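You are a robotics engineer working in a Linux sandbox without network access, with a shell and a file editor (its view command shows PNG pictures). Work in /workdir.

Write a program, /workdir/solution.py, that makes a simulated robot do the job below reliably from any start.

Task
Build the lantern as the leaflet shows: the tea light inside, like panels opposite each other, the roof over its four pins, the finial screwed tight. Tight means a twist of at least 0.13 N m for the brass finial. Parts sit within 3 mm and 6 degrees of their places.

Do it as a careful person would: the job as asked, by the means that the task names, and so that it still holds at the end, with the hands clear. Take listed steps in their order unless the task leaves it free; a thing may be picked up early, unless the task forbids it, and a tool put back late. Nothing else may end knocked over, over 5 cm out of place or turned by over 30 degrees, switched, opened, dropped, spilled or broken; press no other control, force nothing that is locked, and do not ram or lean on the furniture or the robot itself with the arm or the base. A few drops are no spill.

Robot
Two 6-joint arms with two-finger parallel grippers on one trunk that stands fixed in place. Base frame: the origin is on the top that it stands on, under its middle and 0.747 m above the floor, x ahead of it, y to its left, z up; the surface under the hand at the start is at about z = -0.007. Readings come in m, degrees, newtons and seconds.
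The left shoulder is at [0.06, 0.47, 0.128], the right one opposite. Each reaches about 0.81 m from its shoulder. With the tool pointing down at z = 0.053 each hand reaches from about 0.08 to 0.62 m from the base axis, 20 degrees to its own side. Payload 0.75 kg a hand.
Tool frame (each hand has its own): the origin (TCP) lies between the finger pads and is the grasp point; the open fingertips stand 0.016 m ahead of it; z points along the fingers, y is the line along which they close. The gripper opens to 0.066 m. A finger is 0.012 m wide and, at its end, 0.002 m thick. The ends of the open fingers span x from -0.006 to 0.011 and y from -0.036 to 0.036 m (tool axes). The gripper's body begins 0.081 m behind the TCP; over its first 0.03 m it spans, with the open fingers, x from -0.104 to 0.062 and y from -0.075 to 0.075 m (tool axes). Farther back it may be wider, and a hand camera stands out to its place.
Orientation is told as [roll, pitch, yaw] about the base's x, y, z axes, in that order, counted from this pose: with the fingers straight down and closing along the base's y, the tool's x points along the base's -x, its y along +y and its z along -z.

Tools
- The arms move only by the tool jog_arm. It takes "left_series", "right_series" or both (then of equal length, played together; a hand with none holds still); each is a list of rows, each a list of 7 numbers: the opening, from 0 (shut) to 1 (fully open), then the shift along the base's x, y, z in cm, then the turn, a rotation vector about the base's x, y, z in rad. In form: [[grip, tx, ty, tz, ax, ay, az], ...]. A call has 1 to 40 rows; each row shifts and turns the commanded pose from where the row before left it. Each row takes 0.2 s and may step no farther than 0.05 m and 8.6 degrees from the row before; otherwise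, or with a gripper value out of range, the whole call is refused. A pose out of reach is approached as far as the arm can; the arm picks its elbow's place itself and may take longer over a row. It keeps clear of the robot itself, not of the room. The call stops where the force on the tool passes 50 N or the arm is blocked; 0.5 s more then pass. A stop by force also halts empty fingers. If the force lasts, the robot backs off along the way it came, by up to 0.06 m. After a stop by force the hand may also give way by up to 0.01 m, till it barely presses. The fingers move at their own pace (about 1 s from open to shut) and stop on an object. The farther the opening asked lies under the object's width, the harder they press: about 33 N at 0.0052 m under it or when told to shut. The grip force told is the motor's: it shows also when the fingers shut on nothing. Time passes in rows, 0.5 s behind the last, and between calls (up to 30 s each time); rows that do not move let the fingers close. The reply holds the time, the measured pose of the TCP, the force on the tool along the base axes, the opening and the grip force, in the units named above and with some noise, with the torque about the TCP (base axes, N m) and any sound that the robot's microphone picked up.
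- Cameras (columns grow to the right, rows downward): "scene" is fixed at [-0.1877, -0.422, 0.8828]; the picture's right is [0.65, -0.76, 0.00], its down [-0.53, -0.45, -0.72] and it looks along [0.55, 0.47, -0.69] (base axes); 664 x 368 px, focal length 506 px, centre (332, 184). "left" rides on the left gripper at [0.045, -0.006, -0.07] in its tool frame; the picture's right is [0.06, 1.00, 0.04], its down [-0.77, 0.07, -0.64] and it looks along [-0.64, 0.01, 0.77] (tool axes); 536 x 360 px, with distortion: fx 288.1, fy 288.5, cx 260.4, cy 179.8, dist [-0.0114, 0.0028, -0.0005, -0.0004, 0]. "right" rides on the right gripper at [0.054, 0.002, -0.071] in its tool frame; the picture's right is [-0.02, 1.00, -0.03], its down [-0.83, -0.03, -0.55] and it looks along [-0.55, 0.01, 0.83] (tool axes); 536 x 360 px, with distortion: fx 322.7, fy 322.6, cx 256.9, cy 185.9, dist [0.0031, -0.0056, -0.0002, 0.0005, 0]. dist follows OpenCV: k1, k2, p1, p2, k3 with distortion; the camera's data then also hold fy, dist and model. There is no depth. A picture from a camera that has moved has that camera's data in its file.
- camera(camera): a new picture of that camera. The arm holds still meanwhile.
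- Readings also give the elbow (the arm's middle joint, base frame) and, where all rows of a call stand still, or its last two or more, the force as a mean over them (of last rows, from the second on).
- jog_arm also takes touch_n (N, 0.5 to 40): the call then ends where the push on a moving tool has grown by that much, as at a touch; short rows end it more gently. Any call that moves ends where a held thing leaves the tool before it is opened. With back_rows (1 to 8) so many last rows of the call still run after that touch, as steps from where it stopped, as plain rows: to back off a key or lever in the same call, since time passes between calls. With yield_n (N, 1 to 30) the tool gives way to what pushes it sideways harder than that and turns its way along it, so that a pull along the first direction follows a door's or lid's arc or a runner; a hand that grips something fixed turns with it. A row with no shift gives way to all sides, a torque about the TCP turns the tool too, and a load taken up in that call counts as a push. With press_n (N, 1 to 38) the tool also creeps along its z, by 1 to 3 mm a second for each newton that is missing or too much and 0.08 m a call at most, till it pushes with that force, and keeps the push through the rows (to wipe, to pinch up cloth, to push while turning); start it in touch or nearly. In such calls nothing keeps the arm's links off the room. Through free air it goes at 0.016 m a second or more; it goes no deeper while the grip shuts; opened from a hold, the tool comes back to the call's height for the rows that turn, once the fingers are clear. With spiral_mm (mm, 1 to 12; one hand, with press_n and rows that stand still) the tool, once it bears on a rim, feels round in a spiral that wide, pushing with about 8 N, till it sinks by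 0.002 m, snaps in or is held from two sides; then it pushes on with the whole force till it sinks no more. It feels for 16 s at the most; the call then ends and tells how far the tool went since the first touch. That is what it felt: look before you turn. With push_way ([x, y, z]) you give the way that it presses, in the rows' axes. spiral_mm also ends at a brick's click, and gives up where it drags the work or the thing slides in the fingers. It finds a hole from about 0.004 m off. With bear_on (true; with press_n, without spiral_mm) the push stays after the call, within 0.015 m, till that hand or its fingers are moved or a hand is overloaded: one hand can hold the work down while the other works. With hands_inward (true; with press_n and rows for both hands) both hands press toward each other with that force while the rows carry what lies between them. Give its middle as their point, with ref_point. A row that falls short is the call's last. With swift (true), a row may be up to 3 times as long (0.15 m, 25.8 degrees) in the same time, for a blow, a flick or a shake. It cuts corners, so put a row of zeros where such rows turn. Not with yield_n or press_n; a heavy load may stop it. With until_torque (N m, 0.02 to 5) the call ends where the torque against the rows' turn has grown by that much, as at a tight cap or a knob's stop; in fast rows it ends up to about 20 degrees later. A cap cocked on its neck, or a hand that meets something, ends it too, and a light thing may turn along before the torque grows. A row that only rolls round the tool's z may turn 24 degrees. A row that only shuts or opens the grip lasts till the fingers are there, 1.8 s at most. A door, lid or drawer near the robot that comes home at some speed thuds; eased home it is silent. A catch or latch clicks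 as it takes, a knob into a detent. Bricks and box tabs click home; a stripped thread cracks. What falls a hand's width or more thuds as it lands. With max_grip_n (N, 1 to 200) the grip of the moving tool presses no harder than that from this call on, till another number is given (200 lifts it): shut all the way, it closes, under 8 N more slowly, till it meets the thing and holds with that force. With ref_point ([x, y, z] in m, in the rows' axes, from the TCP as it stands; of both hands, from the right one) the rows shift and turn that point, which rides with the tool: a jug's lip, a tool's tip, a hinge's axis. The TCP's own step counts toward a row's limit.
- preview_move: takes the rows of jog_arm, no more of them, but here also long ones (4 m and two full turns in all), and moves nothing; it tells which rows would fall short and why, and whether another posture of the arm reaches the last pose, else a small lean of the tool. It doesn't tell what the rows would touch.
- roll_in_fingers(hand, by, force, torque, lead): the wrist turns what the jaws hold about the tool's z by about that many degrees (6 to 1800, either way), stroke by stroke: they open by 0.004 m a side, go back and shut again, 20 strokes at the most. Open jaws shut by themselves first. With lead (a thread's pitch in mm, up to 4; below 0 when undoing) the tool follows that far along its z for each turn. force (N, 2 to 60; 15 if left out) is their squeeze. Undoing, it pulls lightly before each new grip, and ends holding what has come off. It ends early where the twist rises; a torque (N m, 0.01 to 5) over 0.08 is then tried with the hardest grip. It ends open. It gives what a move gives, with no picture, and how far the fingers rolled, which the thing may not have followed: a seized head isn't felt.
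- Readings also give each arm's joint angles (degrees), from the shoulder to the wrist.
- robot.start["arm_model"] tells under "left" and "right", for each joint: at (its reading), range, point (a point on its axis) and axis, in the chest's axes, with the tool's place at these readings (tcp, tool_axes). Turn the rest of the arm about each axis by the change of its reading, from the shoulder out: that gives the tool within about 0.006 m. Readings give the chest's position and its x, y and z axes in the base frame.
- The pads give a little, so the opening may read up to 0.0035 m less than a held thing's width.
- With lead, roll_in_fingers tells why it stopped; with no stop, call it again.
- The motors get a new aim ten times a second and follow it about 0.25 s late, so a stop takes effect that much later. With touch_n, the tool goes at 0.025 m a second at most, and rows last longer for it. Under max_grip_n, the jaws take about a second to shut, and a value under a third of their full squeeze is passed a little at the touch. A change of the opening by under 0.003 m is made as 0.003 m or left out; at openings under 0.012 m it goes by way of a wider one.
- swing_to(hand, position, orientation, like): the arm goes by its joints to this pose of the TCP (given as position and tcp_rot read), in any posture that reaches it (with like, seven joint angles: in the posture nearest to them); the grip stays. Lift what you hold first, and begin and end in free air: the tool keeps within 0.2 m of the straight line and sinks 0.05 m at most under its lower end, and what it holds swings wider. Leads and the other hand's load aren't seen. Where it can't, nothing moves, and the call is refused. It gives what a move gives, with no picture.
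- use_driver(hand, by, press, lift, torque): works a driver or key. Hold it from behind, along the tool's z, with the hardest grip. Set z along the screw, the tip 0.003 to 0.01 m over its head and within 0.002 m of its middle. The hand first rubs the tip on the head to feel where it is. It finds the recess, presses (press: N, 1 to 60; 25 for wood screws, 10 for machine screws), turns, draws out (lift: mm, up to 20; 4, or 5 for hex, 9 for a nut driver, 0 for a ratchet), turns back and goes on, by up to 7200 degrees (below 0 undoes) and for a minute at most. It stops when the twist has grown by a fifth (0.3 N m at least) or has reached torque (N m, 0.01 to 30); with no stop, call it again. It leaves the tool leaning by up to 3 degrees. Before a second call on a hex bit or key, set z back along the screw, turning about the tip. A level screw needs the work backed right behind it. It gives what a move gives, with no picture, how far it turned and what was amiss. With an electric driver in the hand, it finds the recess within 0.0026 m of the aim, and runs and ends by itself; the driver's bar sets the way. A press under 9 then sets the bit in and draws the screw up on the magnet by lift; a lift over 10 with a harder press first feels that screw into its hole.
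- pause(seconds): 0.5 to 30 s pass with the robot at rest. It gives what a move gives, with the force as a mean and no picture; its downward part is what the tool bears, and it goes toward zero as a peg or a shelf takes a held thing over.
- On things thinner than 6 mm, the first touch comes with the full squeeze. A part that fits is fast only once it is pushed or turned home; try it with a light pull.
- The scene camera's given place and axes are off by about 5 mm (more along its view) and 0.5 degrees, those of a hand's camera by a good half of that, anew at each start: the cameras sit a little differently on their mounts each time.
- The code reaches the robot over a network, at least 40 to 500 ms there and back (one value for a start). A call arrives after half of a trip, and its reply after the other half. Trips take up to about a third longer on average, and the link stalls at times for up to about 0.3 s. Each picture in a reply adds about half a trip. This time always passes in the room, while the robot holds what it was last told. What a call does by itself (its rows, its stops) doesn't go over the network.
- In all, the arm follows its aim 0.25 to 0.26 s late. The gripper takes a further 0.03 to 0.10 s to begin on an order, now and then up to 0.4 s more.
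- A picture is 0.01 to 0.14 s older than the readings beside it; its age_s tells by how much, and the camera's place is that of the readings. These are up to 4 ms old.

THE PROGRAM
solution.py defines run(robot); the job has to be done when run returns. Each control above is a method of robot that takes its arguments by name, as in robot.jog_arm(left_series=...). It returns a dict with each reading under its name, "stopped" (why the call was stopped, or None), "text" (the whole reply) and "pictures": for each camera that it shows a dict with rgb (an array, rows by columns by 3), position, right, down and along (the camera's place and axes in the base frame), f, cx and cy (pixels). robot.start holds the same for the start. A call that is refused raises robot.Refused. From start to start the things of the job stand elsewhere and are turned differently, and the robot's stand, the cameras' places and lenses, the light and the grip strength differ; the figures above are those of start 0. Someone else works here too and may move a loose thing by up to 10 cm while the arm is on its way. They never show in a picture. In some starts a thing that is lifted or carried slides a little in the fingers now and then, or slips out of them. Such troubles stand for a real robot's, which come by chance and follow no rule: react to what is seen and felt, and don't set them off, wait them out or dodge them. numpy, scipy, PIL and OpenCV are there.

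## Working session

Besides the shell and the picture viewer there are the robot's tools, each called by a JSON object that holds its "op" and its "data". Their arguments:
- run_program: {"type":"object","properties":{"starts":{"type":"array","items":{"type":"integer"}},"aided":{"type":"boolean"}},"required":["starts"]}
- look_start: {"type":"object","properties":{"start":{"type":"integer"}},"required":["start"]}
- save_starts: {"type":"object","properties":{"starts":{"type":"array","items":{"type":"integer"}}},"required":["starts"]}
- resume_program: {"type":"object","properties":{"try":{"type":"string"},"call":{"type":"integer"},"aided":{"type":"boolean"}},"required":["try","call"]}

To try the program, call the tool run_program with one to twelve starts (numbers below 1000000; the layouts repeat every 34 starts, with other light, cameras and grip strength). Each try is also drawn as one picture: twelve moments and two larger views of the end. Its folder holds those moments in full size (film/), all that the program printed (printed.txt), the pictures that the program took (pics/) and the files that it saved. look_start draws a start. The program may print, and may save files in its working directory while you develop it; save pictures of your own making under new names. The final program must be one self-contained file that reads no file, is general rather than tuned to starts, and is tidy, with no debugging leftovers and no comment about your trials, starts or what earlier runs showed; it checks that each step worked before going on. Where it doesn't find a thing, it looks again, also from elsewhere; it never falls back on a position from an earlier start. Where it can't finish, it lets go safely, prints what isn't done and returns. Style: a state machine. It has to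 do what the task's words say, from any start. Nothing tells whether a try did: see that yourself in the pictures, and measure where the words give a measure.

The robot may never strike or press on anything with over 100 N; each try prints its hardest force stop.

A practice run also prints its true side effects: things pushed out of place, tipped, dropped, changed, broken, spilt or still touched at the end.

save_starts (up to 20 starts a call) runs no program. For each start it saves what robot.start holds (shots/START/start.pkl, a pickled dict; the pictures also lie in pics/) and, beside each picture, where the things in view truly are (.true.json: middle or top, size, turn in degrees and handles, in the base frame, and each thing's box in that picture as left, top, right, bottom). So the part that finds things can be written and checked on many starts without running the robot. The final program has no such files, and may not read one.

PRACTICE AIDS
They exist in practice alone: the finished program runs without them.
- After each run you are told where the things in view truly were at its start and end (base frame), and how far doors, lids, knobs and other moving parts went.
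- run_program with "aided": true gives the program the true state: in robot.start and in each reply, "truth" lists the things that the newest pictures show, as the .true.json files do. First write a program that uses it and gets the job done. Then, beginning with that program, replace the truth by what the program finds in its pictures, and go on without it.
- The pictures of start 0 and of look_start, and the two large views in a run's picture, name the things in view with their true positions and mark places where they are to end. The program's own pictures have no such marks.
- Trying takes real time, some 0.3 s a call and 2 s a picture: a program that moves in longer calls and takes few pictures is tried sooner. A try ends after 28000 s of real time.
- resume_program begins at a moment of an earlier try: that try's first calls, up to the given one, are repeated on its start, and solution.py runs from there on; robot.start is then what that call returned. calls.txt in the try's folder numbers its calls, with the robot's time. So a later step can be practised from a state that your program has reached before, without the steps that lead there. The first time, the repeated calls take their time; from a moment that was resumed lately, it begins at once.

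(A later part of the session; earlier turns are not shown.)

```bash
cd /workdir && cat src/g_sight.py src/f2_search.py src/d_fingers.py exp/logger.py tools/track.py tools/calls.py
```

```text
# ------------------------------------------------------------------- sight

def view_pose(arm, target, yaw, dip, distance, roll=0.0):
    """The tool pose from which the camera looks at a target along yaw, dip degrees below the level."""
    sight = about(Y, 7) @ unit(arm.mount[:3, 2] * [1, 0, 1])
    axes = hand_axes(yaw, 90 - dip - np.degrees(np.arctan2(-sight[0], sight[2]))) @ about(sight, roll)
    return pose(target - axes @ (sight * distance + arm.mount[:3, 3]), axes)


def spread_out(postures, count):
    """So many postures as unlike each other as can be."""
    scaled, chosen = np.reshape(postures, (-1, 6)) * [3, 2, 2, 1, 1, 0.6], [0]
    while len(chosen) < min(count, len(postures)):
        chosen.append(int(cdist(scaled[chosen], scaled).min(0).argmax()))
    return [postures[k] for k in chosen[:len(postures)]]


def in_order(postures, start):
    """The postures in an order that keeps the way short."""
    rest, order = list(postures), [start]
    while rest:
        order.append(rest.pop(int(cdist(order[-1:], rest).argmin())))
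    return order[1:]


class Bench:
    """The two arms and what they know of the table."""

    def __init__(self, robot):
        self.robot = robot
        self.arms = self.left, self.right = [Arm(robot, "left"), Arm(robot, "right")]
        self.fixtures = trunk() + unseen_table()
        self.parts = []
        self.frame = None
        self.scale = 1.0
        self.chance = np.random.default_rng(0)

    def other(self, arm):
        return self.right if arm is self.left else self.left

    def room(self, arm, without=()):
        return Room(arm, self.other(arm), [t for t in self.fixtures + self.parts if t not in without])

    def try_travel(self, arm, q):
        route = self.room(arm).route(q)
        if route:
            arm.follow(arm.through(route, 0.03 if arm.load else 0.042))
        return bool(route)

    def travel(self, arm, q):
        if not self.try_travel(arm, q):
            raise Trouble(f"no free way for the {arm.side} arm")

    def park(self, arm):
        if np.abs(arm.q - arm.home).max() > 0.1:
            self.travel(arm, arm.home)

    def bearing(self, arm, point):
        return heading(point - arm.model.shoulder)

    def viewpoints(self, arm, target, count, yaws, dips, ranges, rolls, berth=0.04, slack=0.025):
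        """Free postures that look at a target, drawn from the given spans."""
        room, found = self.room(arm), []
        for _ in range(40 * count):
            values = [self.chance.uniform(*span) for span in (yaws, dips, ranges, rolls)]
            q = arm.joints_for(view_pose(arm, target, *values), slack)
            if q is not None and q[4] > 0.45 and room.clearance(q) > berth:
                found.append(q)
                if len(found) == count:
                    break
        return found

    def search_frame(self, picture):
        """The best match of the frame anywhere in front of the robot, in one picture."""
        fits, picture.doubt = [], spread_of(0.01, 3)
        for x, y in itertools.product((0.24, 0.33, 0.42), (-0.12, -0.02, 0.08, 0.18)):
            fit = Fit(FRAME, pose((x, y, 0.004)), spread_of((0.05, 0.05, 0.005), (0.1, 0.1, 10)), [picture])
            fits.append(fit.slide(70, (-10, 0, 10)).hug((14, 10, 7, 5, 3)).sharpen())
        best = max(fits, key=lambda fit: fit.support * min(fit.count, 600))
        return best if best.support > 0.55 and best.count > 400 else None

    def find_frame(self):
        for y, arm in itertools.product((0.03, -0.08, 0.14), self.arms):
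            target = np.array([0.33, y, 0.05])
            self.park(self.other(arm))
            bearing = self.bearing(arm, target)
            for q in self.viewpoints(arm, target, 1, (bearing - 10, bearing + 10), (50, 58), (0.32, 0.36), (0, 0)):
                self.travel(arm, q)
                fit = self.search_frame(arm.look())
                if fit:
                    place = fit.place
                    return pose((*place[:2, 3], 0.004), about(Z, wrap(heading(place[:3, 0]), 90)))
        raise Trouble("the frame is nowhere to be seen")

    def calibrate_arm(self, arm, calibration):
        self.park(self.other(arm))
        target = carry(calibration.frame(), 0.06 * Z)
        bearing = self.bearing(arm, target)
        postures = self.viewpoints(arm, target, 120, (bearing - 80, bearing + 80), (30, 88), (0.2, 0.3), (-100, 100))
        pictures, fits = [], []
        for q in in_order(spread_out(postures, 14), arm.q):
            if not self.try_travel(arm, q):
                continue
            picture = arm.look()
            pictures.append((picture, arm.gap))
            picture.place, picture.doubt = inverse(calibration.expected(arm, picture.q)), spread_of(0.015, 4)
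            fit = Fit(FRAME, np.eye(4), FIXED, [picture])
            if len(fits) < 6:
                fit.slide(70, (-5, 0, 5))
            if fit.hug().sharpen().support > 0.55 and fit.count > 300:
                fits.append(fit)
                calibration.add(fit.views[0])
                calibration.solve(1)
        if len(fits) < 8:
            raise Trouble(f"the {arm.side} camera saw too little of the frame")
        arm.mount = fit_mount(pictures[::2], arm.told_mount)[0]

    def calibrate(self):
        for arm in self.arms:
            arm.mount = fit_mount([(arm.first_picture, arm.gap)], arm.told_mount)[0]
        calibration = Calibration(self.arms, self.find_frame())
        for arm in self.arms:
            self.calibrate_arm(arm, calibration)
        self.residual = calibration.solve(3)
        self.scale = 1 + calibration.values[4]
        self.board = calibration.frame()
        self.frame = Thing("frame", FRAME.moved(np.eye(4), self.scale), self.board)
        self.parts = [self.frame]
        self.shapes = {kind: shape.moved(np.eye(4), self.scale) for kind, shape in SHAPES.items()}

    def look(self, arm):
        picture = arm.look()
        picture.hide(arm_balls(self.other(arm), self.other(arm).q))
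        return picture

    def sweep(self, arm, middle, half_x, half_y, count):
        """Pictures from high up that between them show a rectangle of the table several times."""
        spots = self.ground(middle + grid(half_x, half_y)[::10, ::10]).reshape(-1, 3)
        postures = []
        for target in self.chance.choice(spots, 40):
            yaw = self.bearing(arm, target)
            postures += self.viewpoints(arm, target + 0.04 * Z, 1, (yaw - 70, yaw + 70), (48, 75), (0.28, 0.36), (-90, 90))
        shown = []
        for picture in map(arm.imagine, postures):
            seen = carry(inverse(picture.place), np.array([spots, spots + 0.06 * Z]))
            shown.append(picture.shows(picture.project(seen)).all(0) & (np.linalg.norm(seen[0], axis=1) < 0.5))
        times, chosen = np.zeros(len(spots)), []
        while postures and len(chosen) < count:
            best = int(np.argmax(np.array(shown) @ 0.45 ** times))
            times += shown.pop(best)
            chosen.append(postures.pop(best))
        return [self.look(arm) for q in in_order(chosen, arm.q) if self.try_travel(arm, q)]

    def ground(self, points):
        """The points brought down onto the mat, or the table beside it."""
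        on_mat = (np.abs(carry(inverse(self.board), points)[..., :2]) < MAT * self.scale * MM).all(-1)
        return points * [1, 1, 0] + np.multiply.outer(self.board[2, 3] - MAT_HEIGHT * MM * ~on_mat, Z)

    def besides(self, thing):
        return [part for part in self.parts if part is not thing]

    def find(self, kind, pictures, middle, half_x, half_y, count=1):
        """Add up to so many new parts of a kind that rest within a rectangle; gives those found."""
        shape, ground, found = self.shapes[kind], self.ground(middle + grid(half_x, half_y)), []
        covers = [picture.cover(self.parts) for picture in pictures]
        fits = [Fit(shape, place, level_spread(place, (0.005, 0.005, 0.002), (3, 3, 12)), pictures, self.parts)
                for stance in STANCES[kind] for place in likely_places(shape, stance, pictures, covers, ground, 3 + count)]
        for fit in sorted((fit.hug((7, 5, 3)).sharpen() for fit in fits), key=lambda fit: -fit.support):
            part = Thing(kind, shape, fit.place)
            apart = all(norm((part.middle - other.middle)[:2]) > 0.02 for other in self.parts)
            if len(found) < count and fit.support > 0.55 and fit.count > 80 and apart:
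                debug("found", kind, fit.support, fit.count, part=part)
                found.append(part)
                self.parts.append(part)
        return found

    def promise(self, arm, q, thing):
        """How well a picture from this posture would fix a thing's pose."""
        picture = arm.imagine(q)
        picture.hide(arm_balls(self.other(arm), self.other(arm).q))
        view = View(picture, thing.shape, thing.place, self.besides(thing))
        view.choose()
        normals = across(picture, carry(view.seen, view.points), view.ways @ view.seen[:3, :3].T)[1]
        jacobian = edge_jacobian(picture, view.seen, view.points, normals)
        return jacobian.T @ jacobian

    def study(self, arm, thing, count, target=None):
        """Pictures of a thing from those free viewpoints that together show it best."""
        target = thing.middle if target is None else target
        size = np.ptp(np.vstack(thing.shape.corners), axis=0).max()
        yaw = self.bearing(arm, target)
        postures = [q for near in (0.1 + 0.5 * size, 0.2 + 0.5 * size) for q in self.viewpoints(
            arm, target, 25, (yaw - 100, yaw + 100), (8, 80), (near, near + 0.11), (-70, 70), 0.025)]
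        gains = [self.promise(arm, q, thing) for q in postures]
        known, weights, pictures = np.linalg.inv(spread_of(0.002, 2)), np.repeat([1, 0.1 * size ** 2], 3), []
        while postures and len(pictures) < count:
            best = int(np.argmin([np.diag(np.linalg.inv(known + gain)) @ weights * (10 + norm(q - arm.q))
                                  for q, gain in zip(postures, gains)]))
            gain = gains.pop(best)
            if self.try_travel(arm, postures.pop(best)):
                known = known + gain
                pictures.append(self.look(arm))
        return pictures

    def anchor(self, pictures):
        """Find the frame anew, and tie the pictures' places to it."""
        frame = self.frame
        spread = spread_of((0.001, 0.001, 0.0002), (0.05, 0.05, 0.6))
        fit = Fit(frame.shape, frame.place, spread, pictures, self.besides(frame)).sharpen((5, 3, 2, 1.5))
        debug("anchor", fit.support, [view.count for view in fit.views], twist_of(inverse(frame.place) @ fit.place) * 1000)
        if fit.support < 0.4:
            return
        frame.place = fit.place
        for view in fit.views:
            left = np.linalg.inv(np.linalg.inv(spread_in(view.seen, view.picture.doubt)) + 0.3 * view.information)
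            view.picture.place = fit.place @ inverse(view.seen)
            view.picture.doubt = spread_in(inverse(view.seen), left)
# ------------------------------------------------------------------ search

CELL = 0.002


def grid(half_x, half_y):
    xs, ys = (np.arange(-round(half / CELL), round(half / CELL) + 1) * CELL for half in (half_x, half_y))
    return np.stack(np.meshgrid(xs, ys, [0.0], indexing="ij"), -1)[:, :, 0]


def evidence(pictures, covers, stuff, points):
    """From 0 to 1, how much each point of a grid looks like the stuff in all pictures that show it."""
    total, count = 0.0, 0
    for picture, cover in zip(pictures, covers):
        seen = carry(inverse(picture.place), points).astype(np.float32)
        uv = picture.project(seen)
        shown = picture.shows(uv) & (seen[..., 2] < lookup(cover, uv))
        total += shown * np.log(0.08 + 0.92 * lookup(picture.likeness(stuff), uv))
        count += shown
    return (np.exp(total / np.maximum(count, 1)) * (count >= 2)).astype(np.float32)


def section(shape, place, height):
    """A filter that answers to the shape's cross-section at a height, and not to what lies round it."""
    half = np.abs(carry(place, np.vstack(shape.corners))[:, :2]).max() + 0.012
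    points = grid(half, half)
    away = distances(carry_planes(place, shape.planes), points.reshape(-1, 3) + height * Z).min(0)
    inside, round_it = away < 0.0005, (away > 0.002) & (away < 0.009)
    return (inside / inside.sum() - 0.8 * round_it / round_it.sum()).reshape(points.shape[:2]).astype(np.float32)


def likely_places(shape, stance, pictures, covers, ground, count):
    """The best few poses of a part that rests in this stance somewhere on a grid of ground points."""
    rest, layers, spins = stance
    places = [pose(axes=about(Z, spin)) @ rest for spin in spins]
    scores = 0.0
    for stuff, height in layers:
        layer = evidence(pictures, covers, stuff, ground + height * Z) / len(layers)
        scores += np.array([cv2.filter2D(layer, -1, section(shape, place, height), borderType=cv2.BORDER_CONSTANT)
                            for place in places])
    peaks = np.argwhere((scores == maximum_filter(scores, (5, 13, 13), mode="wrap")) & (scores > 0.12))
    peaks = sorted(map(tuple, peaks), key=lambda peak: -scores[peak])[:count]
    return [shifted(places[k], ground[i, j]) for k, i, j in peaks]
# ----------------------------------------------------------------- fingers

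FINGERS = {
    -1: np.array([[26, -45, -42], [26, -2, -42], [18.17, -23.76, -33.89], [8.26, -1.63, 15.83],
                  [7.98, -0.06, 16.26], [-1.72, 0.02, 16.1], [-20.7, -5.36, -35.91]]),
    1: np.array([[26, 45, -42], [26, 2, -42], [17.9, 23.93, -33.7], [8.02, 1.87, 16.04],
                 [7.99, -0.03, 16.13], [-1.83, -0.06, 16.15], [-20.77, 5.18, -35.83]]),
}
FINGER_EDGES = [(2, 3, np.linspace(0.3, 0.97, 24)), (4, 5, np.linspace(0.15, 0.85, 8)),
                (5, 6, np.linspace(0.04, 0.9, 24))]


def finger_points(sign, gap):
    return FINGERS[sign] * MM + sign * gap / 2 * Y


def finger_edges(gap):
    """Points on both fingers' outlines in the tool's axes, and directions that keep the finger on one side."""
    points, ways = [], []
    for sign, (i, j, shares) in itertools.product(FINGERS, FINGER_EDGES):
        corners = finger_points(sign, gap)
        points.append(corners[i] + np.outer(shares, corners[j] - corners[i]))
        ways.append(np.tile(-sign * unit(corners[j] - corners[i]), (len(shares), 1)))
    return np.vstack(points), np.vstack(ways)


def mask_fingers(picture, mount, gap, margin=4):
    for sign in FINGERS:
        corners = finger_points(sign, gap)
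        behind = corners[[0, 1, 6]] * [0, 1, 0] + [-0.04, sign * 0.006, -0.05]
        for hull in (np.vstack([corners[2:], behind]), np.vstack([corners[:2], behind])):
            picture.paint(picture.free, carry(inverse(mount), hull), 0)
    picture.free = cv2.erode(picture.free, np.ones((2 * margin + 1,) * 2, np.uint8))


def fit_mount(views, told):
    """The camera's true pose on the tool, from the fingers' outlines in (picture, gap) views."""
    place = guess = inverse(told)
    prior = np.diag(np.r_[[0.004] * 3, [np.radians(0.3)] * 3] ** -2.0)
    support = 0.0
    for reach in (28, 20, 12, 7, 4, 2.5, 2):
        found = []
        for picture, gap in views:
            points, ways = finger_edges(gap)
            uv, normals = across(picture, carry(place, points), ways @ place[:3, :3].T)
            image = picture.likeness("dark") if reach > 5 else -picture.rgb.mean(2) / 60
            offset, strength = find_edges(image, uv, normals, reach, True)
            found.append((picture, points, normals, (uv * normals).sum(1) + offset,
                          ramp(strength, 0.08, 0.3) * picture.holds(uv)))
        for _ in range(4):
            miss = np.concatenate([t - (p.project(carry(place, x)) * n).sum(1) for p, x, n, t, _ in found])
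            jacobian = np.vstack([edge_jacobian(p, place, x, n) for p, x, n, _, _ in found])
            trust = np.concatenate([f[4] for f in found])
            weight = trust / (1 + (miss / (0.3 * reach)) ** 2) / (0.4 * reach) ** 2
            step = np.linalg.solve(jacobian.T @ (jacobian * weight[:, None]) + prior,
                                   jacobian.T @ (weight * miss) + prior @ twist_of(inverse(place) @ guess))
            place = place @ twist(step)
            support = float(np.mean((np.abs(miss) < 0.8) & (trust > 0.2)))
    return inverse(place), support


import pickle, time as _time, traceback
class Logger:
    def __init__(s, robot):
        s._r = robot; s.start = robot.start; s.Refused = robot.Refused
        s.log = [('start', {}, s._slim(robot.start))]
    def _slim(s, r):
        r = dict(r)
        r['pictures'] = {k: {**{a: b for a, b in v.items() if a != 'rgb'}, 'png': cv2.imencode('.png', v['rgb'])[1]} for k, v in r.get('pictures', {}).items()}
        return r
    def note(s, tag, **k): s.log.append(('note', dict(tag=tag, **k), {}))
    def __getattr__(s, n):
        f = getattr(s._r, n)
        def g(**k):
            r = f(**k); s.log.append((n, k, r)); return r
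        return g
    def save(s):
        pickle.dump([s.log[0]] + [(n, k, s._slim(r)) for n, k, r in s.log[1:]], open('log.pkl', 'wb'))
np.set_printoptions(precision=1,suppress=True,linewidth=170)
_DBG=[]
def _fmt(a):
    if isinstance(a,(float,np.floating)): return '%.2f'%a
    if isinstance(a,np.ndarray): return '['+' '.join('%.1f'%v for v in a.ravel())+']'
    return str(a)
def debug(tag,*a,job=None,part=None,fit=None):
    r=_DBG[0]; extra={}
    if job:
        _DBG[1:]=[job]; B=job.bench
        if a[0]=='survey' and not hasattr(B,'noted'): B.noted=1; r.note('calib',errors=[x.errors for x in B.arms],mounts=[x.mount for x in B.arms],board=B.board,scale=B.scale)
        extra['snap']=dict(state=a[0],parts=[(p.kind,p.place,p.built) for p in B.parts],part=B.parts.index(job.part) if job.part in B.parts else None,seat=job.seat,
            plan=job.plan and tuple(job.plan._replace(arm=job.plan.arm.side)),board=getattr(B,'board',None),scale=B.scale,
            arms=[{**{k:copy.copy(getattr(x,k)) for k in ('errors','mount','command','sag','aim','lead','grip','hold')},'load':bool(x.load)} for x in B.arms])
    calls=[x for x in r.log[1:] if x[0]!='note']; line=' '.join(map(_fmt,(tag,*a)))
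    if job: line+=' %s call %d t %.0f'%(job.part.kind if job.part else '',len(calls),([0]+[x[2]['time'] for x in calls if 'time' in x[2]])[-1])
    if fit: extra['fit']=dict(kind=part.kind,seen=[(v.picture.told,v.seen) for v in fit.views],place=fit.place)
    r.note('dbg',line=line,**extra); open('debug.txt','a').write(line+'\n')
_run = run
def run(robot):
    r = Logger(robot)
    _DBG[:]=[r]
    try: _run(r)
    except Exception: open('debug.txt','a').write(traceback.format_exc()); print(traceback.format_exc()[-200:])
    finally: r.save()
"""track.py run name first last: truth of the nearest such thing in the moving hand's axes"""
exec(open('/workdir/tools/common.py').read())
L=load(sys.argv[1]); B,_=replay([x for x in L if x[0]!='camera']); c=0; np.set_printoptions(precision=1)
for n,k,r in L:
    c+=n not in('note','start')
    if int(sys.argv[3])<=c<=int(sys.argv[4]) and n!='note':
        for a in B.arms:
            if a.side+'_series' in k or k.get('hand')==a.side:
                a.read(r); T=[t for t in r.get('truth',[]) if sys.argv[2] in t['name']]; F=[t for t in r.get('truth',[]) if 'lantern frame' in t['name'] or 'lantern board' in t['name']]
                if T and a.gap<.06:
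                    t=min(T,key=lambda t:norm(t['centre']-a.tool[:3,3])); print(c,a.side[0],'t%.0f'%r['time'],(t['centre']-carry(a.tool,PAD))*1000,t['centre'][2],t['yaw'],t['tilt'],'gap %.1f'%(a.gap*1000),r[a.side+'_grasp_force'],[(f['centre'],f['tilt']) for f in F[:1]])
"""calls.py run first last [rows]"""
exec(open('/workdir/tools/common.py').read())
L=pickle.load(open(f'/workdir/runs/{sys.argv[1]}/log.pkl','rb')); c=0; np.set_printoptions(precision=1)
for n,k,r in L:
    c+=n not in('note','start')
    if int(sys.argv[2])<=c<=int(sys.argv[3]):
        if n=='note': print('  #',k.get('line','')); continue
        for s in('left','right'):
            if s+'_series' in k or k.get('hand')==s:
                R=np.array(k.get(s+'_series',[[0]*7]))
                print(c,s[0],len(R),'cmd',R[:,1:4].sum(0)*10,np.degrees(R[:,4:].sum(0)),'pos',np.array(r[s+'_position'])*1000,'F',r[s+'_wrist_force'],'T',r[s+'_wrist_torque'],'g %.1f'%(r[s+'_finger_gap']*1000),(r['stopped'] or '')[:60])
                if len(sys.argv)>4: print(np.c_[R[:,1:4]*10,np.degrees(R[:,4:])].round(1).tolist())
```

```bash
cd /workdir && cat src/b_vision.py; cat tools/pics.py; cat tools/dbg.sh
```

```text
# ---------------------------------------------------------------- pictures

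def ramp(value, low, high):
    return np.clip((value - low) / (high - low), 0.0, 1.0).astype(np.float32)


def lookup(image, uv):
    """Values of an image at a two-dimensional array of pixel positions."""
    uv = np.asarray(uv, np.float32)
    return cv2.remap(image, uv[..., 0], uv[..., 1], cv2.INTER_LINEAR, borderMode=cv2.BORDER_REPLICATE)


class Picture:
    """One camera picture with its lens and its place as the robot tells it."""

    def __init__(self, data):
        self.rgb = np.asarray(data["rgb"], np.float32)
        self.height, self.width = self.rgb.shape[:2]
        self.focal = np.array([data["f"], data.get("fy", data["f"])], float)
        self.centre = np.array([data["cx"], data["cy"]], float) - 0.5
        self.dist = np.array(data.get("dist", np.zeros(5)), float)
        axes = Rotation.from_matrix(np.array([data["right"], data["down"], data["along"]]).T)
        self.told = pose(data["position"], axes.as_matrix())
        self.place, self.doubt = self.told, spread_of(0.0005, 0.12)
        self.free = np.ones((self.height, self.width), np.uint8)
        self.maps = {}

    def project(self, points):
        x, y = (points[..., :2] / np.maximum(points[..., 2:], 0.004)).clip(-3, 3).T
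        k1, k2, p1, p2, k3 = self.dist
        r = np.minimum(x * x + y * y, 2.0)
        gain = 1 + r * (k1 + r * (k2 + r * k3))
        bent = np.array([x * gain + 2 * p1 * x * y + p2 * (r + 2 * x * x),
                         y * gain + 2 * p2 * x * y + p1 * (r + 2 * y * y)]).T
        return bent * self.focal + self.centre

    def rays(self, uv):
        uv = np.asarray(uv, float)
        ray = np.concatenate([(uv - self.centre) / self.focal, np.ones(uv.shape[:-1] + (1,))], -1)
        for _ in range(4):
            ray[..., :2] += (uv - self.project(ray)) / self.focal
        return unit(ray)

    def holds(self, uv):
        return ((uv >= 3) & (uv <= [self.width - 4, self.height - 4])).all(-1)

    def shows(self, uv):
        inside = self.holds(uv)
        column, row = np.where(inside[..., None], uv, 0).round().astype(int).T
        return inside & (self.free[row, column].T > 0)

    def paint(self, canvas, points, value):
        """Fill the hull of some points, given in the camera's axes."""
        if (points[:, 2] > 0.004).any():
            hull = cv2.convexHull((self.project(points) * 16).astype(np.int32))
            cv2.fillConvexPoly(canvas, hull, value, shift=4)

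    def hide(self, balls):
        """Mark what lies behind some balls, given in the base frame, as not to be seen."""
        seen = carry(inverse(self.place), balls[:, :3])
        away = np.linalg.norm(seen, axis=1)
        ahead = seen[:, 2] > 0.55 * away
        sizes = self.focal[0] * (balls[:, 3] * away)[ahead] / seen[ahead, 2] ** 2
        for centre, size in zip(self.project(seen[ahead]).round().astype(int).tolist(), sizes):
            cv2.circle(self.free, centre, int(size + 3.5), 0, -1)

    def cover(self, things):
        """For each pixel, about how far the nearest of some known things is."""
        depth = np.full((self.height, self.width), 9.0, np.float32)
        solids = [carry(inverse(self.place) @ t.place, corners) for t in things for corners in t.shape.corners]
        for corners in sorted(solids, key=lambda corners: -corners[:, 2].mean()):
            self.paint(depth, corners, corners[:, 2].mean())
        return depth

    def likeness(self, stuff):
        """For each pixel, from 0 to 1, how much it looks like that stuff."""
        if not self.maps:
            self.maps = colour_maps(self.rgb)
        return self.maps[stuff]


def colour_maps(rgb):
    soft = cv2.GaussianBlur(rgb, (0, 0), 0.8)
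    coarse = soft[::4, ::4].reshape(-1, 3)
    level = coarse.min(1)
    pale = coarse[(level >= np.percentile(level, 75)) & (coarse.max(1) < 252)]
    white = np.median(pale, 0) if len(pale) else np.full(3, 250.0)
    r, g, b = np.moveaxis(np.log(soft / white + 0.04), 2, 0)
    maps = {
        "wood": ramp(r - b, 0.02, 0.22) * ramp(g - b, -0.02, 0.08) * ramp(r - g, 0.75, 0.55),
        "star": ramp(r - g, 0.3, 0.7) * ramp(r - 2 * g + b, 0.1, 0.4),
        "fir": ramp(g - r, 0.2, 0.45) * ramp(g - b, 0.05, 0.2),
        "brass": ramp(g - b, 0.45, 0.85) * ramp(r - g, -0.05, 0.08),
        "white": ramp(g, -0.5, -0.15) * ramp(np.abs(r - b), 0.3, 0.15),
        "dark": ramp(np.maximum(r, np.maximum(g, b)), -0.8, -1.4),
    }
    return {**maps, "roof": np.maximum(maps["wood"], maps["star"]), "light": np.maximum(maps["wood"], maps["white"])}


# ------------------------------------------------------------------ shapes

class Shape:
    """A thing's edges, as sample points, and the convex solids that it is made of. Built in mm."""

    def __init__(self, stuff, spacing=2.5, dark_rim=False):
        self.stuff, self.dark_rim = stuff, dark_rim
        self.spacing = spacing
        self.edges = np.zeros((0, 13))
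        self.corners = []
        self.planes = np.zeros((0, 10, 4))

    def edge(self, a, b, normal, other, smooth=False):
        a, b = np.asarray(a, float), np.asarray(b, float)
        count = max(1, round(norm(b - a) / self.spacing))
        points = a + (b - a) * ((np.arange(count) + 0.5) / count)[:, None]
        rest = np.r_[unit(b - a), normal, other, np.dot(normal, other) < 0.8 and not smooth]
        self.edges = np.vstack([self.edges, np.c_[points * MM, np.tile(rest, (count, 1))]])

    def prism(self, outline, low, high, foot=True):
        """The edges of an outline drawn up along z; it runs anticlockwise, or clockwise for a hole."""
        points = np.c_[outline, np.zeros(len(outline))]
        following = np.roll(points, -1, 0)
        normals = unit(np.cross(following - points, Z))
        for i, (a, b) in enumerate(zip(points, following)):
            self.edge(a + high * Z, b + high * Z, Z, normals[i])
            self.edge(a + low * Z, a + high * Z, normals[i - 1], normals[i])
            if foot:
                self.edge(a + low * Z, b + low * Z, -Z, normals[i])

    def lathe(self, profile, centre=(0, 0), sides=32, creases=()):
        """The edges of a (radius, height) profile, given from the bottom up, spun about z."""
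        def normal(i, angle):
            if i < 0 or i >= len(profile) - 1:
                return -Z if i < 0 else Z
            (r0, z0), (r1, z1) = profile[i], profile[i + 1]
            return unit([(z1 - z0) * np.cos(angle), (z1 - z0) * np.sin(angle), r0 - r1])

        def point(i, angle):
            r, z = profile[i]
            return centre[0] + r * np.cos(angle), centre[1] + r * np.sin(angle), z

        step = 2 * np.pi / sides
        for i, angle in itertools.product(range(len(profile)), np.arange(sides) * step):
            middle = angle + step / 2
            self.edge(point(i, angle), point(i, angle + step), normal(i - 1, middle), normal(i, middle),
                      i not in creases)
            if i:
                self.edge(point(i - 1, angle), point(i, angle),
                          normal(i - 1, middle - step), normal(i - 1, middle), True)

    def solid(self, outline, low, high):
        """A convex prism of up to eight sides that hides what lies behind it."""
        points = np.c_[outline, np.zeros(len(outline))]
        normals = unit(np.cross(np.roll(points, -1, 0) - points, Z))
        planes = np.vstack([np.c_[normals, (normals * points).sum(1) * MM],
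                            np.r_[Z, high * MM], np.r_[-Z, -low * MM]])
        self.planes = np.concatenate([self.planes, np.resize(planes, (1, 10, 4))])
        self.corners.append(np.vstack([points + low * Z, points + high * Z]) * MM)

    def moved(self, place, scale=1.0):
        """The same shape, scaled and then put at a place in its own axes."""
        other = Shape(self.stuff, self.spacing, self.dark_rim)
        other.edges = (self.edges[:, :12].reshape(-1, 4, 3) @ place[:3, :3].T).reshape(-1, 12)
        other.edges = np.c_[carry(place, self.edges[:, :3] * scale), other.edges[:, 3:], self.edges[:, 12]]
        other.corners = [carry(place, corners * scale) for corners in self.corners]
        other.planes = carry_planes(place, self.planes * [1, 1, 1, scale])
        return other

    def cloud(self):
        """Points spread through the solids, a finger's width apart."""
        points = []
        for corners in self.corners:
            spans = [np.linspace(a, b, int((b - a) / 0.016) + 2) for a, b in zip(corners.min(0), corners.max(0))]
            points += itertools.product(*spans)
        points = np.array(points)
        return np.vstack([points[distances(self.planes, points).min(0) < 0.0005], *self.corners])

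    def hides(self, eye, points, short=0.0006):
        """Which points lie behind this shape as seen from the eye, all in the shape's axes."""
        way = points - eye
        start = (self.planes[..., 3] - 0.00005 - self.planes[..., :3] @ eye)[..., None].astype(np.float32)
        rate = (self.planes[..., :3] @ way.T).astype(np.float32)
        rate[np.abs(rate) < 1e-9] = 1e-9
        crossing = start / rate
        enter = np.where(rate < 0, crossing, 0).max(1)
        leave = np.where(rate > 0, crossing, 9).min(1)
        return (enter < np.minimum(leave, 1 - short / np.linalg.norm(way, axis=1))).any(0)

    def mask(self, picture, place):
        canvas = np.zeros((picture.height, picture.width), np.float32)
        for corners in self.corners:
            corners = carry(place, corners)
            if self.dark_rim:
                corners = min(np.split(corners, 2), key=lambda face: norm(face.mean(0)))
            picture.paint(canvas, corners, 1.0)
        return canvas

    def visible(self, picture, place, others=()):
        """Points and directions of the edges that show at this place in the camera's axes."""
        eye = inverse(place)[:3, 3]
        way = eye - self.edges[:, :3]
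        first, second = (way * self.edges[:, 6:9]).sum(1) > 0, (way * self.edges[:, 9:12]).sum(1) > 0
        edges = self.edges[np.where(self.edges[:, 12] > 0, first | second, first ^ second)]
        seen = carry(place, edges[:, :3])
        edges = edges[(seen[:, 2] > 0.02) & picture.shows(picture.project(seen))]
        edges = edges[~self.hides(eye, edges[:, :3])]
        for shape, where in others:
            back = inverse(where)
            edges = edges[~shape.hides(back[:3, 3], carry(back @ place, edges[:, :3]), 0.002)]
        return edges[:, :3], edges[:, 3:6]


def carry_planes(place, planes):
    normals = planes[..., :3] @ place[:3, :3].T
    return np.concatenate([normals, planes[..., 3:] + normals @ place[:3, 3:]], -1)


def distances(planes, points):
    """For each convex solid and each point, how far outside it lies at least."""
    return (planes[..., :3] @ points.T - planes[..., 3:]).max(1)


def box(x0, x1, y0, y1):
    return np.array([(x0, y0), (x1, y0), (x1, y1), (x0, y1)], float)


def square(half):
    return box(-half, half, -half, half)


def circle(radius, sides=8, centre=(0, 0)):
    angles = np.arange(sides) * 2 * np.pi / sides
    return np.c_[np.cos(angles), np.sin(angles)] * radius + centre


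def quarters(outline):
    return [np.asarray(outline, float) @ about(Z, 90 * k)[:2, :2].T for k in range(4)]


# ------------------------------------------------------------ edge fitting

def across(picture, points, ways):
    """Pixel positions of edge points given in the camera's axes, and the edges' normals there."""
    uv = picture.project(points)
    along = picture.project(points + ways * 0.0005) - uv
    return uv, unit(np.c_[along[:, 1], -along[:, 0]] + 1e-9)


def find_edges(image, uv, normals, reach, falling=False):
    """Offset along each normal of the likeliest edge within reach, and its strength."""
    offsets = np.arange(-reach - 1.5, reach + 1.6, 0.5)
    line = uv[:, None] + normals[:, None] * offsets[:, None]
    beside = normals[:, None, ::-1] * [1, -1]
    profile = sum(lookup(image, line + beside * k) for k in (-1, 0, 1)).reshape(len(uv), len(offsets), -1) / 3
    slope = (profile[:, :-4] + profile[:, 1:-3] - profile[:, 3:-1] - profile[:, 4:]) / 2
    slope = slope[..., 0].clip(0) if falling else np.sqrt((slope ** 2).mean(2))
    before, here, after = slope[:, :-2], slope[:, 1:-1], slope[:, 2:]
    offsets = offsets[3:-3]
    score = ((here >= before) & (here > after)) * np.sqrt(here) * np.exp(-(offsets / reach) ** 2)
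    best = (np.arange(len(uv)), score.argmax(1))
    bend = np.minimum(before[best] - 2 * here[best] + after[best], -1e-6)
    offset = offsets[best[1]] + (0.25 * (before[best] - after[best]) / bend).clip(-0.5, 0.5)
    return offset, here[best] * (score[best] > 0)


def twist(step):
    return pose(step[:3], turn(step[3:]))


def twist_of(p):
    return np.r_[p[:3, 3], cv2.Rodrigues(p[:3, :3])[0].ravel()]


def edge_jacobian(picture, place, points, normals):
    """Pixels that edge points move along their normals for a small twist of the shape."""
    seen = carry(place, points)
    scaled = normals * picture.focal / seen[:, 2:]
    pull = np.c_[scaled, -(scaled * seen[:, :2]).sum(1) / seen[:, 2]] @ place[:3, :3]
    return np.c_[pull, np.cross(points, pull)]


def spread_of(metres, degrees):
    return np.diag(np.r_[np.resize(metres, 3), np.radians(np.resize(degrees, 3))] ** 2)


def spread_in(place, spread):
    """The spread of small twists in a pose's parent axes, told in its own axes."""
    back = inverse(place)
    lever = np.block([[back[:3, :3], np.cross(back[:3, 3], back[:3, :3].T).T], [np.zeros((3, 3)), back[:3, :3]]])
    return lever @ spread @ lever.T


def level_spread(place, metres, degrees):
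    """A spread along and about the base's axes, told in a pose's own axes."""
    return spread_in(pose(axes=place[:3, :3]), spread_of(metres, degrees))


class View:
    """A shape in one picture: its pose in the camera's axes and the edges matched there."""

    def __init__(self, picture, shape, place, others):
        self.picture, self.shape = picture, shape
        self.seen = inverse(picture.place) @ place
        self.others = [(thing.shape, inverse(picture.place) @ thing.place) for thing in others]
        self.information = np.zeros((6, 6))
        self.count, self.hits = 0, 0

    def slide(self, reach, spins=(0,)):
        """Shift the outline in the picture to where it covers the most of its stuff."""
        picture = self.picture
        stuff = (picture.likeness(self.shape.stuff) - 0.5) * picture.free.astype(np.float32)
        stuff = cv2.resize(stuff, None, fx=0.5, fy=0.5, interpolation=cv2.INTER_AREA)
        pad = int(reach / 2) + 1
        stuff = cv2.copyMakeBorder(stuff, pad, pad, pad, pad, cv2.BORDER_CONSTANT, value=0)
        best, start = -np.inf, self.seen
        for spin in spins:
            seen = start @ pose(axes=about(Z, spin))
            mask = cv2.resize(self.shape.mask(picture, seen), None, fx=0.5, fy=0.5, interpolation=cv2.INTER_AREA)
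            if mask.sum() < 4:
                continue
            scores = cv2.matchTemplate(stuff, mask - 0.85 * cv2.GaussianBlur(mask, (0, 0), 3.5), cv2.TM_CCORR)
            _, score, _, spot = cv2.minMaxLoc(scores)
            if score > best:
                middle = 2 * np.argwhere(mask > 0).mean(0)[::-1]
                old, new = picture.rays([middle, middle + 2 * (np.array(spot) - pad)])
                best, self.seen = score, pose(axes=turn(np.cross(old, new))) @ seen

    def choose(self):
        self.points, self.ways = self.shape.visible(self.picture, self.seen, self.others)
        self.count, self.hits = len(self.points), 0

    def match(self, reach, by_colour):
        """Find each edge point's partner: the border of the shape's stuff, or else any edge."""
        picture = self.picture
        uv, self.normals = across(picture, carry(self.seen, self.points), self.ways @ self.seen[:3, :3].T)
        if by_colour:
            sides = uv + self.normals * np.array([-2.0, 2.0])[:, None, None]
            behind, ahead = lookup(self.shape.mask(picture, self.seen), sides)
            self.normals[behind < ahead] *= -1
            offset, strength = find_edges(picture.likeness(self.shape.stuff), uv, self.normals, reach, True)
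            self.trust = ramp(strength, 0.08, 0.3) * (np.abs(behind - ahead) > 0.8)
        else:
            offset, strength = find_edges(picture.rgb, uv, self.normals, reach)
            self.trust = ramp(strength, 3.0, 14.0)
        self.target = (uv * self.normals).sum(1) + offset

    def weigh(self, tolerance):
        """How well the matches fix the pose, and which way they pull it."""
        self.miss = self.target - (self.picture.project(carry(self.seen, self.points)) * self.normals).sum(1)
        noise = 1.5 * tolerance * max(1.0, self.count / 150) ** 0.5
        weight = self.trust / (1 + (self.miss / tolerance) ** 2) / noise ** 2
        jacobian = edge_jacobian(self.picture, self.seen, self.points, self.normals)
        self.information = jacobian.T @ (jacobian * weight[:, None])
        self.hits = int(np.sum((np.abs(self.miss) < 0.8) & (self.trust > 0.2)))
        return self.information, jacobian.T @ (weight * self.miss)


class Fit:
    """A shape's place, drawn onto its edges in several pictures whose own places are a little in doubt."""

    def __init__(self, shape, guess, spread, pictures, others=()):
        self.guess = self.place = guess
        self.spread, self.prior = spread, np.linalg.inv(spread)
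        self.views = [View(picture, shape, guess, others) for picture in pictures]

    @property
    def count(self):
        return sum(view.count for view in self.views)

    @property
    def support(self):
        return sum(view.hits for view in self.views) / max(1, self.count)

    def slide(self, reach, spins=(0,)):
        for view in self.views:
            view.slide(reach, spins)
        return self

    def hug(self, reaches=(10, 7, 5, 3)):
        for reach in reaches:
            self.draw_on([reach], True)
        return self

    def sharpen(self, reaches=(3, 2, 1.5)):
        self.draw_on(reaches, False)
        return self

    def draw_on(self, reaches, by_colour):
        for view in self.views:
            view.choose()
        views = [view for view in self.views if view.count]
        for reach in reaches:
            for view in views:
                view.match(reach, by_colour)
            for _ in range(4):
                self.adjust(views, 0.32 * reach)

    def adjust(self, views, tolerance):
        matrix, pull, slips = self.prior, self.prior @ twist_of(inverse(self.place) @ self.guess), {}
        for view in views:
            information, drag = view.weigh(tolerance)
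            drag = drag + information @ twist_of(inverse(self.place) @ view.picture.place @ view.seen)
            doubt = spread_in(view.seen, view.picture.doubt)
            gain = np.linalg.inv(np.eye(6) + information @ doubt)
            matrix, pull = matrix + gain @ information, pull + gain @ drag
            slips[view] = doubt @ gain, information, drag
        self.spread = np.linalg.inv(matrix)
        step = self.spread @ pull
        self.place = self.place @ twist(step)
        for view in self.views:
            view.seen = inverse(view.picture.place) @ self.place
            if view in slips:
                give, information, drag = slips[view]
                view.seen = view.seen @ twist(give @ (drag - information @ step))


FIXED = spread_of(1e-5, 0.001)
"""pics.py run first last [scale]: the program's pictures between two call numbers, with fits drawn"""
exec(open('/workdir/tools/common.py').read())
L=load(sys.argv[1]); B,Ps=replay(L); num={}; c=0
for i,x in enumerate(L):
    c+=x[0] not in('note','start'); num[i]=c
fits={}
for n,k,r in L:
    if n=='note' and 'fit' in k:
        for told,seen in k['fit']['seen']: fits.setdefault(told.tobytes(),[]).append((SHAPES[k['fit']['kind']].moved(np.eye(4),B.scale),seen,(255,255,0)))
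Q=[P for P in Ps if int(sys.argv[2])<=num[P.index]<=int(sys.argv[3])]; k=float(sys.argv[4]) if len(sys.argv)>4 else 1
mont([draw(P,fits.get(P.told.tobytes(),[]),k) for P in Q],min(len(Q),int(1700/536/k)),'/workdir/view/a.png',1,[f'{num[P.index]} {P.arm.side}' for P in Q])
#!/bin/bash
for d in "$@"; do echo "== $d"; grep -v '^ \|^Traceback' /workdir/runs/$d/debug.txt; grep '^  File' /workdir/runs/$d/debug.txt | sed 's/.*line //' | tr '\n' ';'; echo; done
```

```bash
cd /workdir && tools/dbg.sh 018_start3; python3 tools/track.py 018_start3 light 105 131; python3 tools/calls.py 018_start3 110 131; ls runs/018_start3 runs/018_start3/film
```

```text
== 018_start3
state calibrate  call 0 t 0
state survey  call 62 t 100
found roof 0.92 3487
found star 0.90 1949
found star 0.79 2302
found fir 0.73 1761
found finial 0.88 782
found tea light 0.93 511
state choose  call 91 t 140
state inspect tea light call 91 t 140
inspect 0.95 331 [0.7 -0.2 0.7 5.7 -0.1 -7.3]
state pick tea light call 99 t 162
last look 0.95 108 [-0.1 -0.0 0.0 -1.7 1.3 0.0]
at grasp [-0.4 -0.1 -0.8]
gripped 33.20 36.57 [-0.7 0.1 -0.8]
state carry tea light call 109 t 178
state measure tea light call 110 t 183
anchor 0.85 [835, 793, 884] [0.4 -0.4 -0.0 -0.0 0.0 1.6]
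hold 0.88 175 [-0.4 -1.1 0.5 -11.9 3.1 0.2]
state line_up tea light call 117 t 199
squared [0.2 0.1 14.0 3.5 -2.8 2.9]
anchor 0.85 [875] [0.2 0.0 -0.0 -0.0 0.0 0.2]
hold 0.90 42 [-0.2 -0.0 0.0 -0.0 -0.9 -0.0]
state enter tea light call 120 t 202
above [-0.1 0.4 8.9 -0.0 -6.6 4.5]
pecked True [-1.1 0.8 0.3 -2.3 -10.1 4.1] [9.9 15.0 3.2]
anchor 0.84 [803] [-0.1 -0.2 0.0 0.0 0.0 0.2]
hold 0.76 41 [0.2 -0.0 0.2 0.0 -0.3 -0.0]
state sink tea light call 123 t 205
sunk True 0.00 [-0.8 0.7 0.2 -4.4 -12.3 4.7] [8.7 13.3 3.2]
state check tea light call 126 t 210
anchor 0.84 [1013, 845] [-0.2 -0.0 0.0 0.2 0.1 -1.5]
check 0.70 213 [-0.3 0.1 0.7 -19.7 -11.9 -41.1]
state choose tea light call 131 t 223
state inspect fir call 131 t 223
inspect 0.32 917 [-0.9 0.6 -2.2 38.1 0.3 15.1]
<run_path>.Trouble: the fir is not where it was
1822, in run;1780, in run;1580, in run;1626, in inspect;
105 r t172 [4.7 3.  0.4] 0.017 128.0 0 gap 50.0 0.0 [([0.346, 0.036, 0.06], 0)]
106 r t174 [5.3 3.3 7.3] 0.017 128.0 0 gap 50.0 0.0 [([0.346, 0.036, 0.06], 0)]
107 r t175 [4.9 3.4 8.1] 0.017 128.0 0 gap 50.0 0.0 [([0.346, 0.036, 0.06], 0)]
108 r t176 [5.2 3.1 8.1] 0.017 128.0 0 gap 33.2 32.9 [([0.346, 0.036, 0.06], 0)]
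109 r t178 [5.2 3.1 7.7] 0.052 127.0 1 gap 33.2 33.7 [([0.346, 0.036, 0.06], 0)]
110 r t183 [5.3 3.4 8.7] 0.051 171.0 2 gap 33.2 32.8 [([0.346, 0.036, 0.06], 0)]
118 r t201 [4.7 3.  8.7] 0.05 171.0 1 gap 33.2 32.6 [([0.346, 0.036, 0.06], 0)]
119 r t202 [4.7 2.7 8.1] 0.046 171.0 1 gap 33.2 33.0 [([0.346, 0.036, 0.06], 0)]
121 r t203 [4.8 3.  8.2] 0.041 172.0 1 gap 33.2 33.4 [([0.346, 0.036, 0.06], 0)]
122 r t205 [5.2 3.1 8.8] 0.033 172.0 1 gap 33.2 33.0 [([0.346, 0.036, 0.06], 0)]
124 r t206 [5.2 3.  8.8] 0.033 172.0 1 gap 33.2 33.2 [([0.346, 0.036, 0.06], 0)]
125 r t208 [5.8 2.5 7.5] 0.032 172.0 0 gap 50.2 0.1 [([0.346, 0.036, 0.06], 0)]
126 r t210 [  5.6   2.3 -28. ] 0.032 172.0 0 gap 50.2 0.0 [([0.346, 0.036, 0.06], 0)]
127 r t214 [  81.5  467.  -239.7] 0.032 172.0 0 gap 50.2 0.1 [([0.346, 0.036, 0.06], 0)]
110 r 19 cmd [ 77.3 110.1 -19.5] [-2.2 -0.1 44.4] pos [345.   38.7  57.3] F [2.4, 3.7, 3.5] T [-0.24, 0.11, 0.02] g 33.2 
  # state measure tea light call 110 t 183
111 l 2 cmd [0. 0. 0.] [0. 0. 0.] pos [268.2 420.3 274.5] F [5.3, 0.1, 3.7] T [0.06, 0.11, -0.05] g 65.9 
112 l 15 cmd [  66.6 -219.1 -113.4] [ -3.1 -16.6 -84.5] pos [333.2 203.3 161.7] F [-1.1, -0.8, 2.5] T [0.09, 0.01, -0.04] g 65.9 
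114 l 21 cmd [-138.5 -160.9  -11.4] [  0.2 -10.2  76.5] pos [193.3  42.6 150.2] F [-0.2, -1.5, 2.9] T [0.22, 0.05, 0.1] g 65.9 
116 l 5 cmd [ 17.   31.3 -29.4] [ -3.3  -9.8 -11.9] pos [210.7  72.2 108.3] F [-0.2, -8.2, -1.4] T [0.13, -0.02, 0.16] g 65.9 
  # anchor 0.85 [835, 793, 884] [0.4 -0.4 -0.0 -0.0 0.0 1.6]
  # hold 0.88 175 [-0.4 -1.1 0.5 -11.9 3.1 0.2]
  # state line_up tea light call 117 t 199
118 r 3 cmd [ 0.6  3.8 25.2] [ 3.1 -1.4  0.2] pos [344.7  40.   56.5] F [9.0, 14.8, 0.2] T [-0.2, 0.11, 0.0] g 33.2 
119 r 2 cmd [-0.2  0.9 -3.5] [ 0.4 -0.1  0.2] pos [343.8  41.2  53.2] F [9.5, 15.4, -0.4] T [-0.19, 0.15, -0.01] g 33.2 
  # squared [0.2 0.1 14.0 3.5 -2.8 2.9]
  # anchor 0.85 [875] [0.2 0.0 -0.0 -0.0 0.0 0.2]
  # hold 0.90 42 [-0.2 -0.0 0.0 -0.0 -0.9 -0.0]
  # state enter tea light call 120 t 202
121 r 3 cmd [ 0.3 -0.4 -8.2] [0. 0. 0.] pos [343.8  40.8  48.1] F [9.1, 15.0, -0.2] T [-0.23, 0.13, 0.04] g 33.2 
  # above [-0.1 0.4 8.9 -0.0 -6.6 4.5]
122 r 3 cmd [  0.1  -0.4 -11.6] [0. 0. 0.] pos [343.4  39.6  39.5] F [9.9, 15.0, 3.2] T [-0.28, 0.08, 0.0] g 33.2 
  # pecked True [-1.1 0.8 0.3 -2.3 -10.1 4.1] [9.9 15.0 3.2]
  # anchor 0.84 [803] [-0.1 -0.2 0.0 0.0 0.0 0.2]
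  # hold 0.76 41 [0.2 -0.0 0.2 0.0 -0.3 -0.0]
  # state sink tea light call 123 t 205
124 r 2 cmd [-0.1 -0.1 -1.8] [0. 0. 0.] pos [343.5  39.7  39.5] F [8.7, 13.3, 3.2] T [-0.34, 0.08, 0.03] g 33.2 
  # sunk True 0.00 [-0.8 0.7 0.2 -4.4 -12.3 4.7] [8.7 13.3 3.2]
125 r 2 cmd [0. 0. 0.] [0. 0. 0.] pos [342.9  40.1  39.9] F [2.7, 5.3, 0.3] T [0.06, -0.09, -0.03] g 50.2 
126 r 7 cmd [-0.3  1.3 48.6] [ 1.1 -0.6  0. ] pos [342.7  40.3  75.4] F [-1.4, -1.8, -5.4] T [0.2, -0.13, -0.03] g 50.2 
  # state check tea light call 126 t 210
127 r 20 cmd [ -76.8 -470.   177.4] [ -1.7  -0.1 -78.5] pos [ 268.9 -423.4  285.7] F [4.3, 1.9, 6.2] T [-0.03, 0.22, 0.03] g 50.2 
128 l 6 cmd [ 35.5 -11.5 -11.8] [-24.2  13.8  17. ] pos [246.4  61.   95.7] F [1.2, -8.9, -1.5] T [0.22, -0.11, 0.08] g 65.9 
130 l 23 cmd [ 66.2 -54.4  65.1] [-15.6  43.6  50.5] pos [314.    6.5 151.4] F [6.9, -12.2, 2.0] T [0.21, 0.06, 0.01] g 65.9 
  # anchor 0.84 [1013, 845] [-0.2 -0.0 0.0 0.2 0.1 -1.5]
  # check 0.70 213 [-0.3 0.1 0.7 -19.7 -11.9 -41.1]
  # state choose tea light call 131 t 223
  # state inspect fir call 131 t 223
runs/018_start3:
calls.txt
debug.txt
film
film.png
log.pkl
pics
printed.txt
solution.py

runs/018_start3/film:
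00_0s.png
01_18s.png
02_32s.png
03_57s.png
04_69s.png
05_92s.png
06_104s.png
07_127s.png
08_150s.png
09_176s.png
10_201s.png
11_239s.png
```

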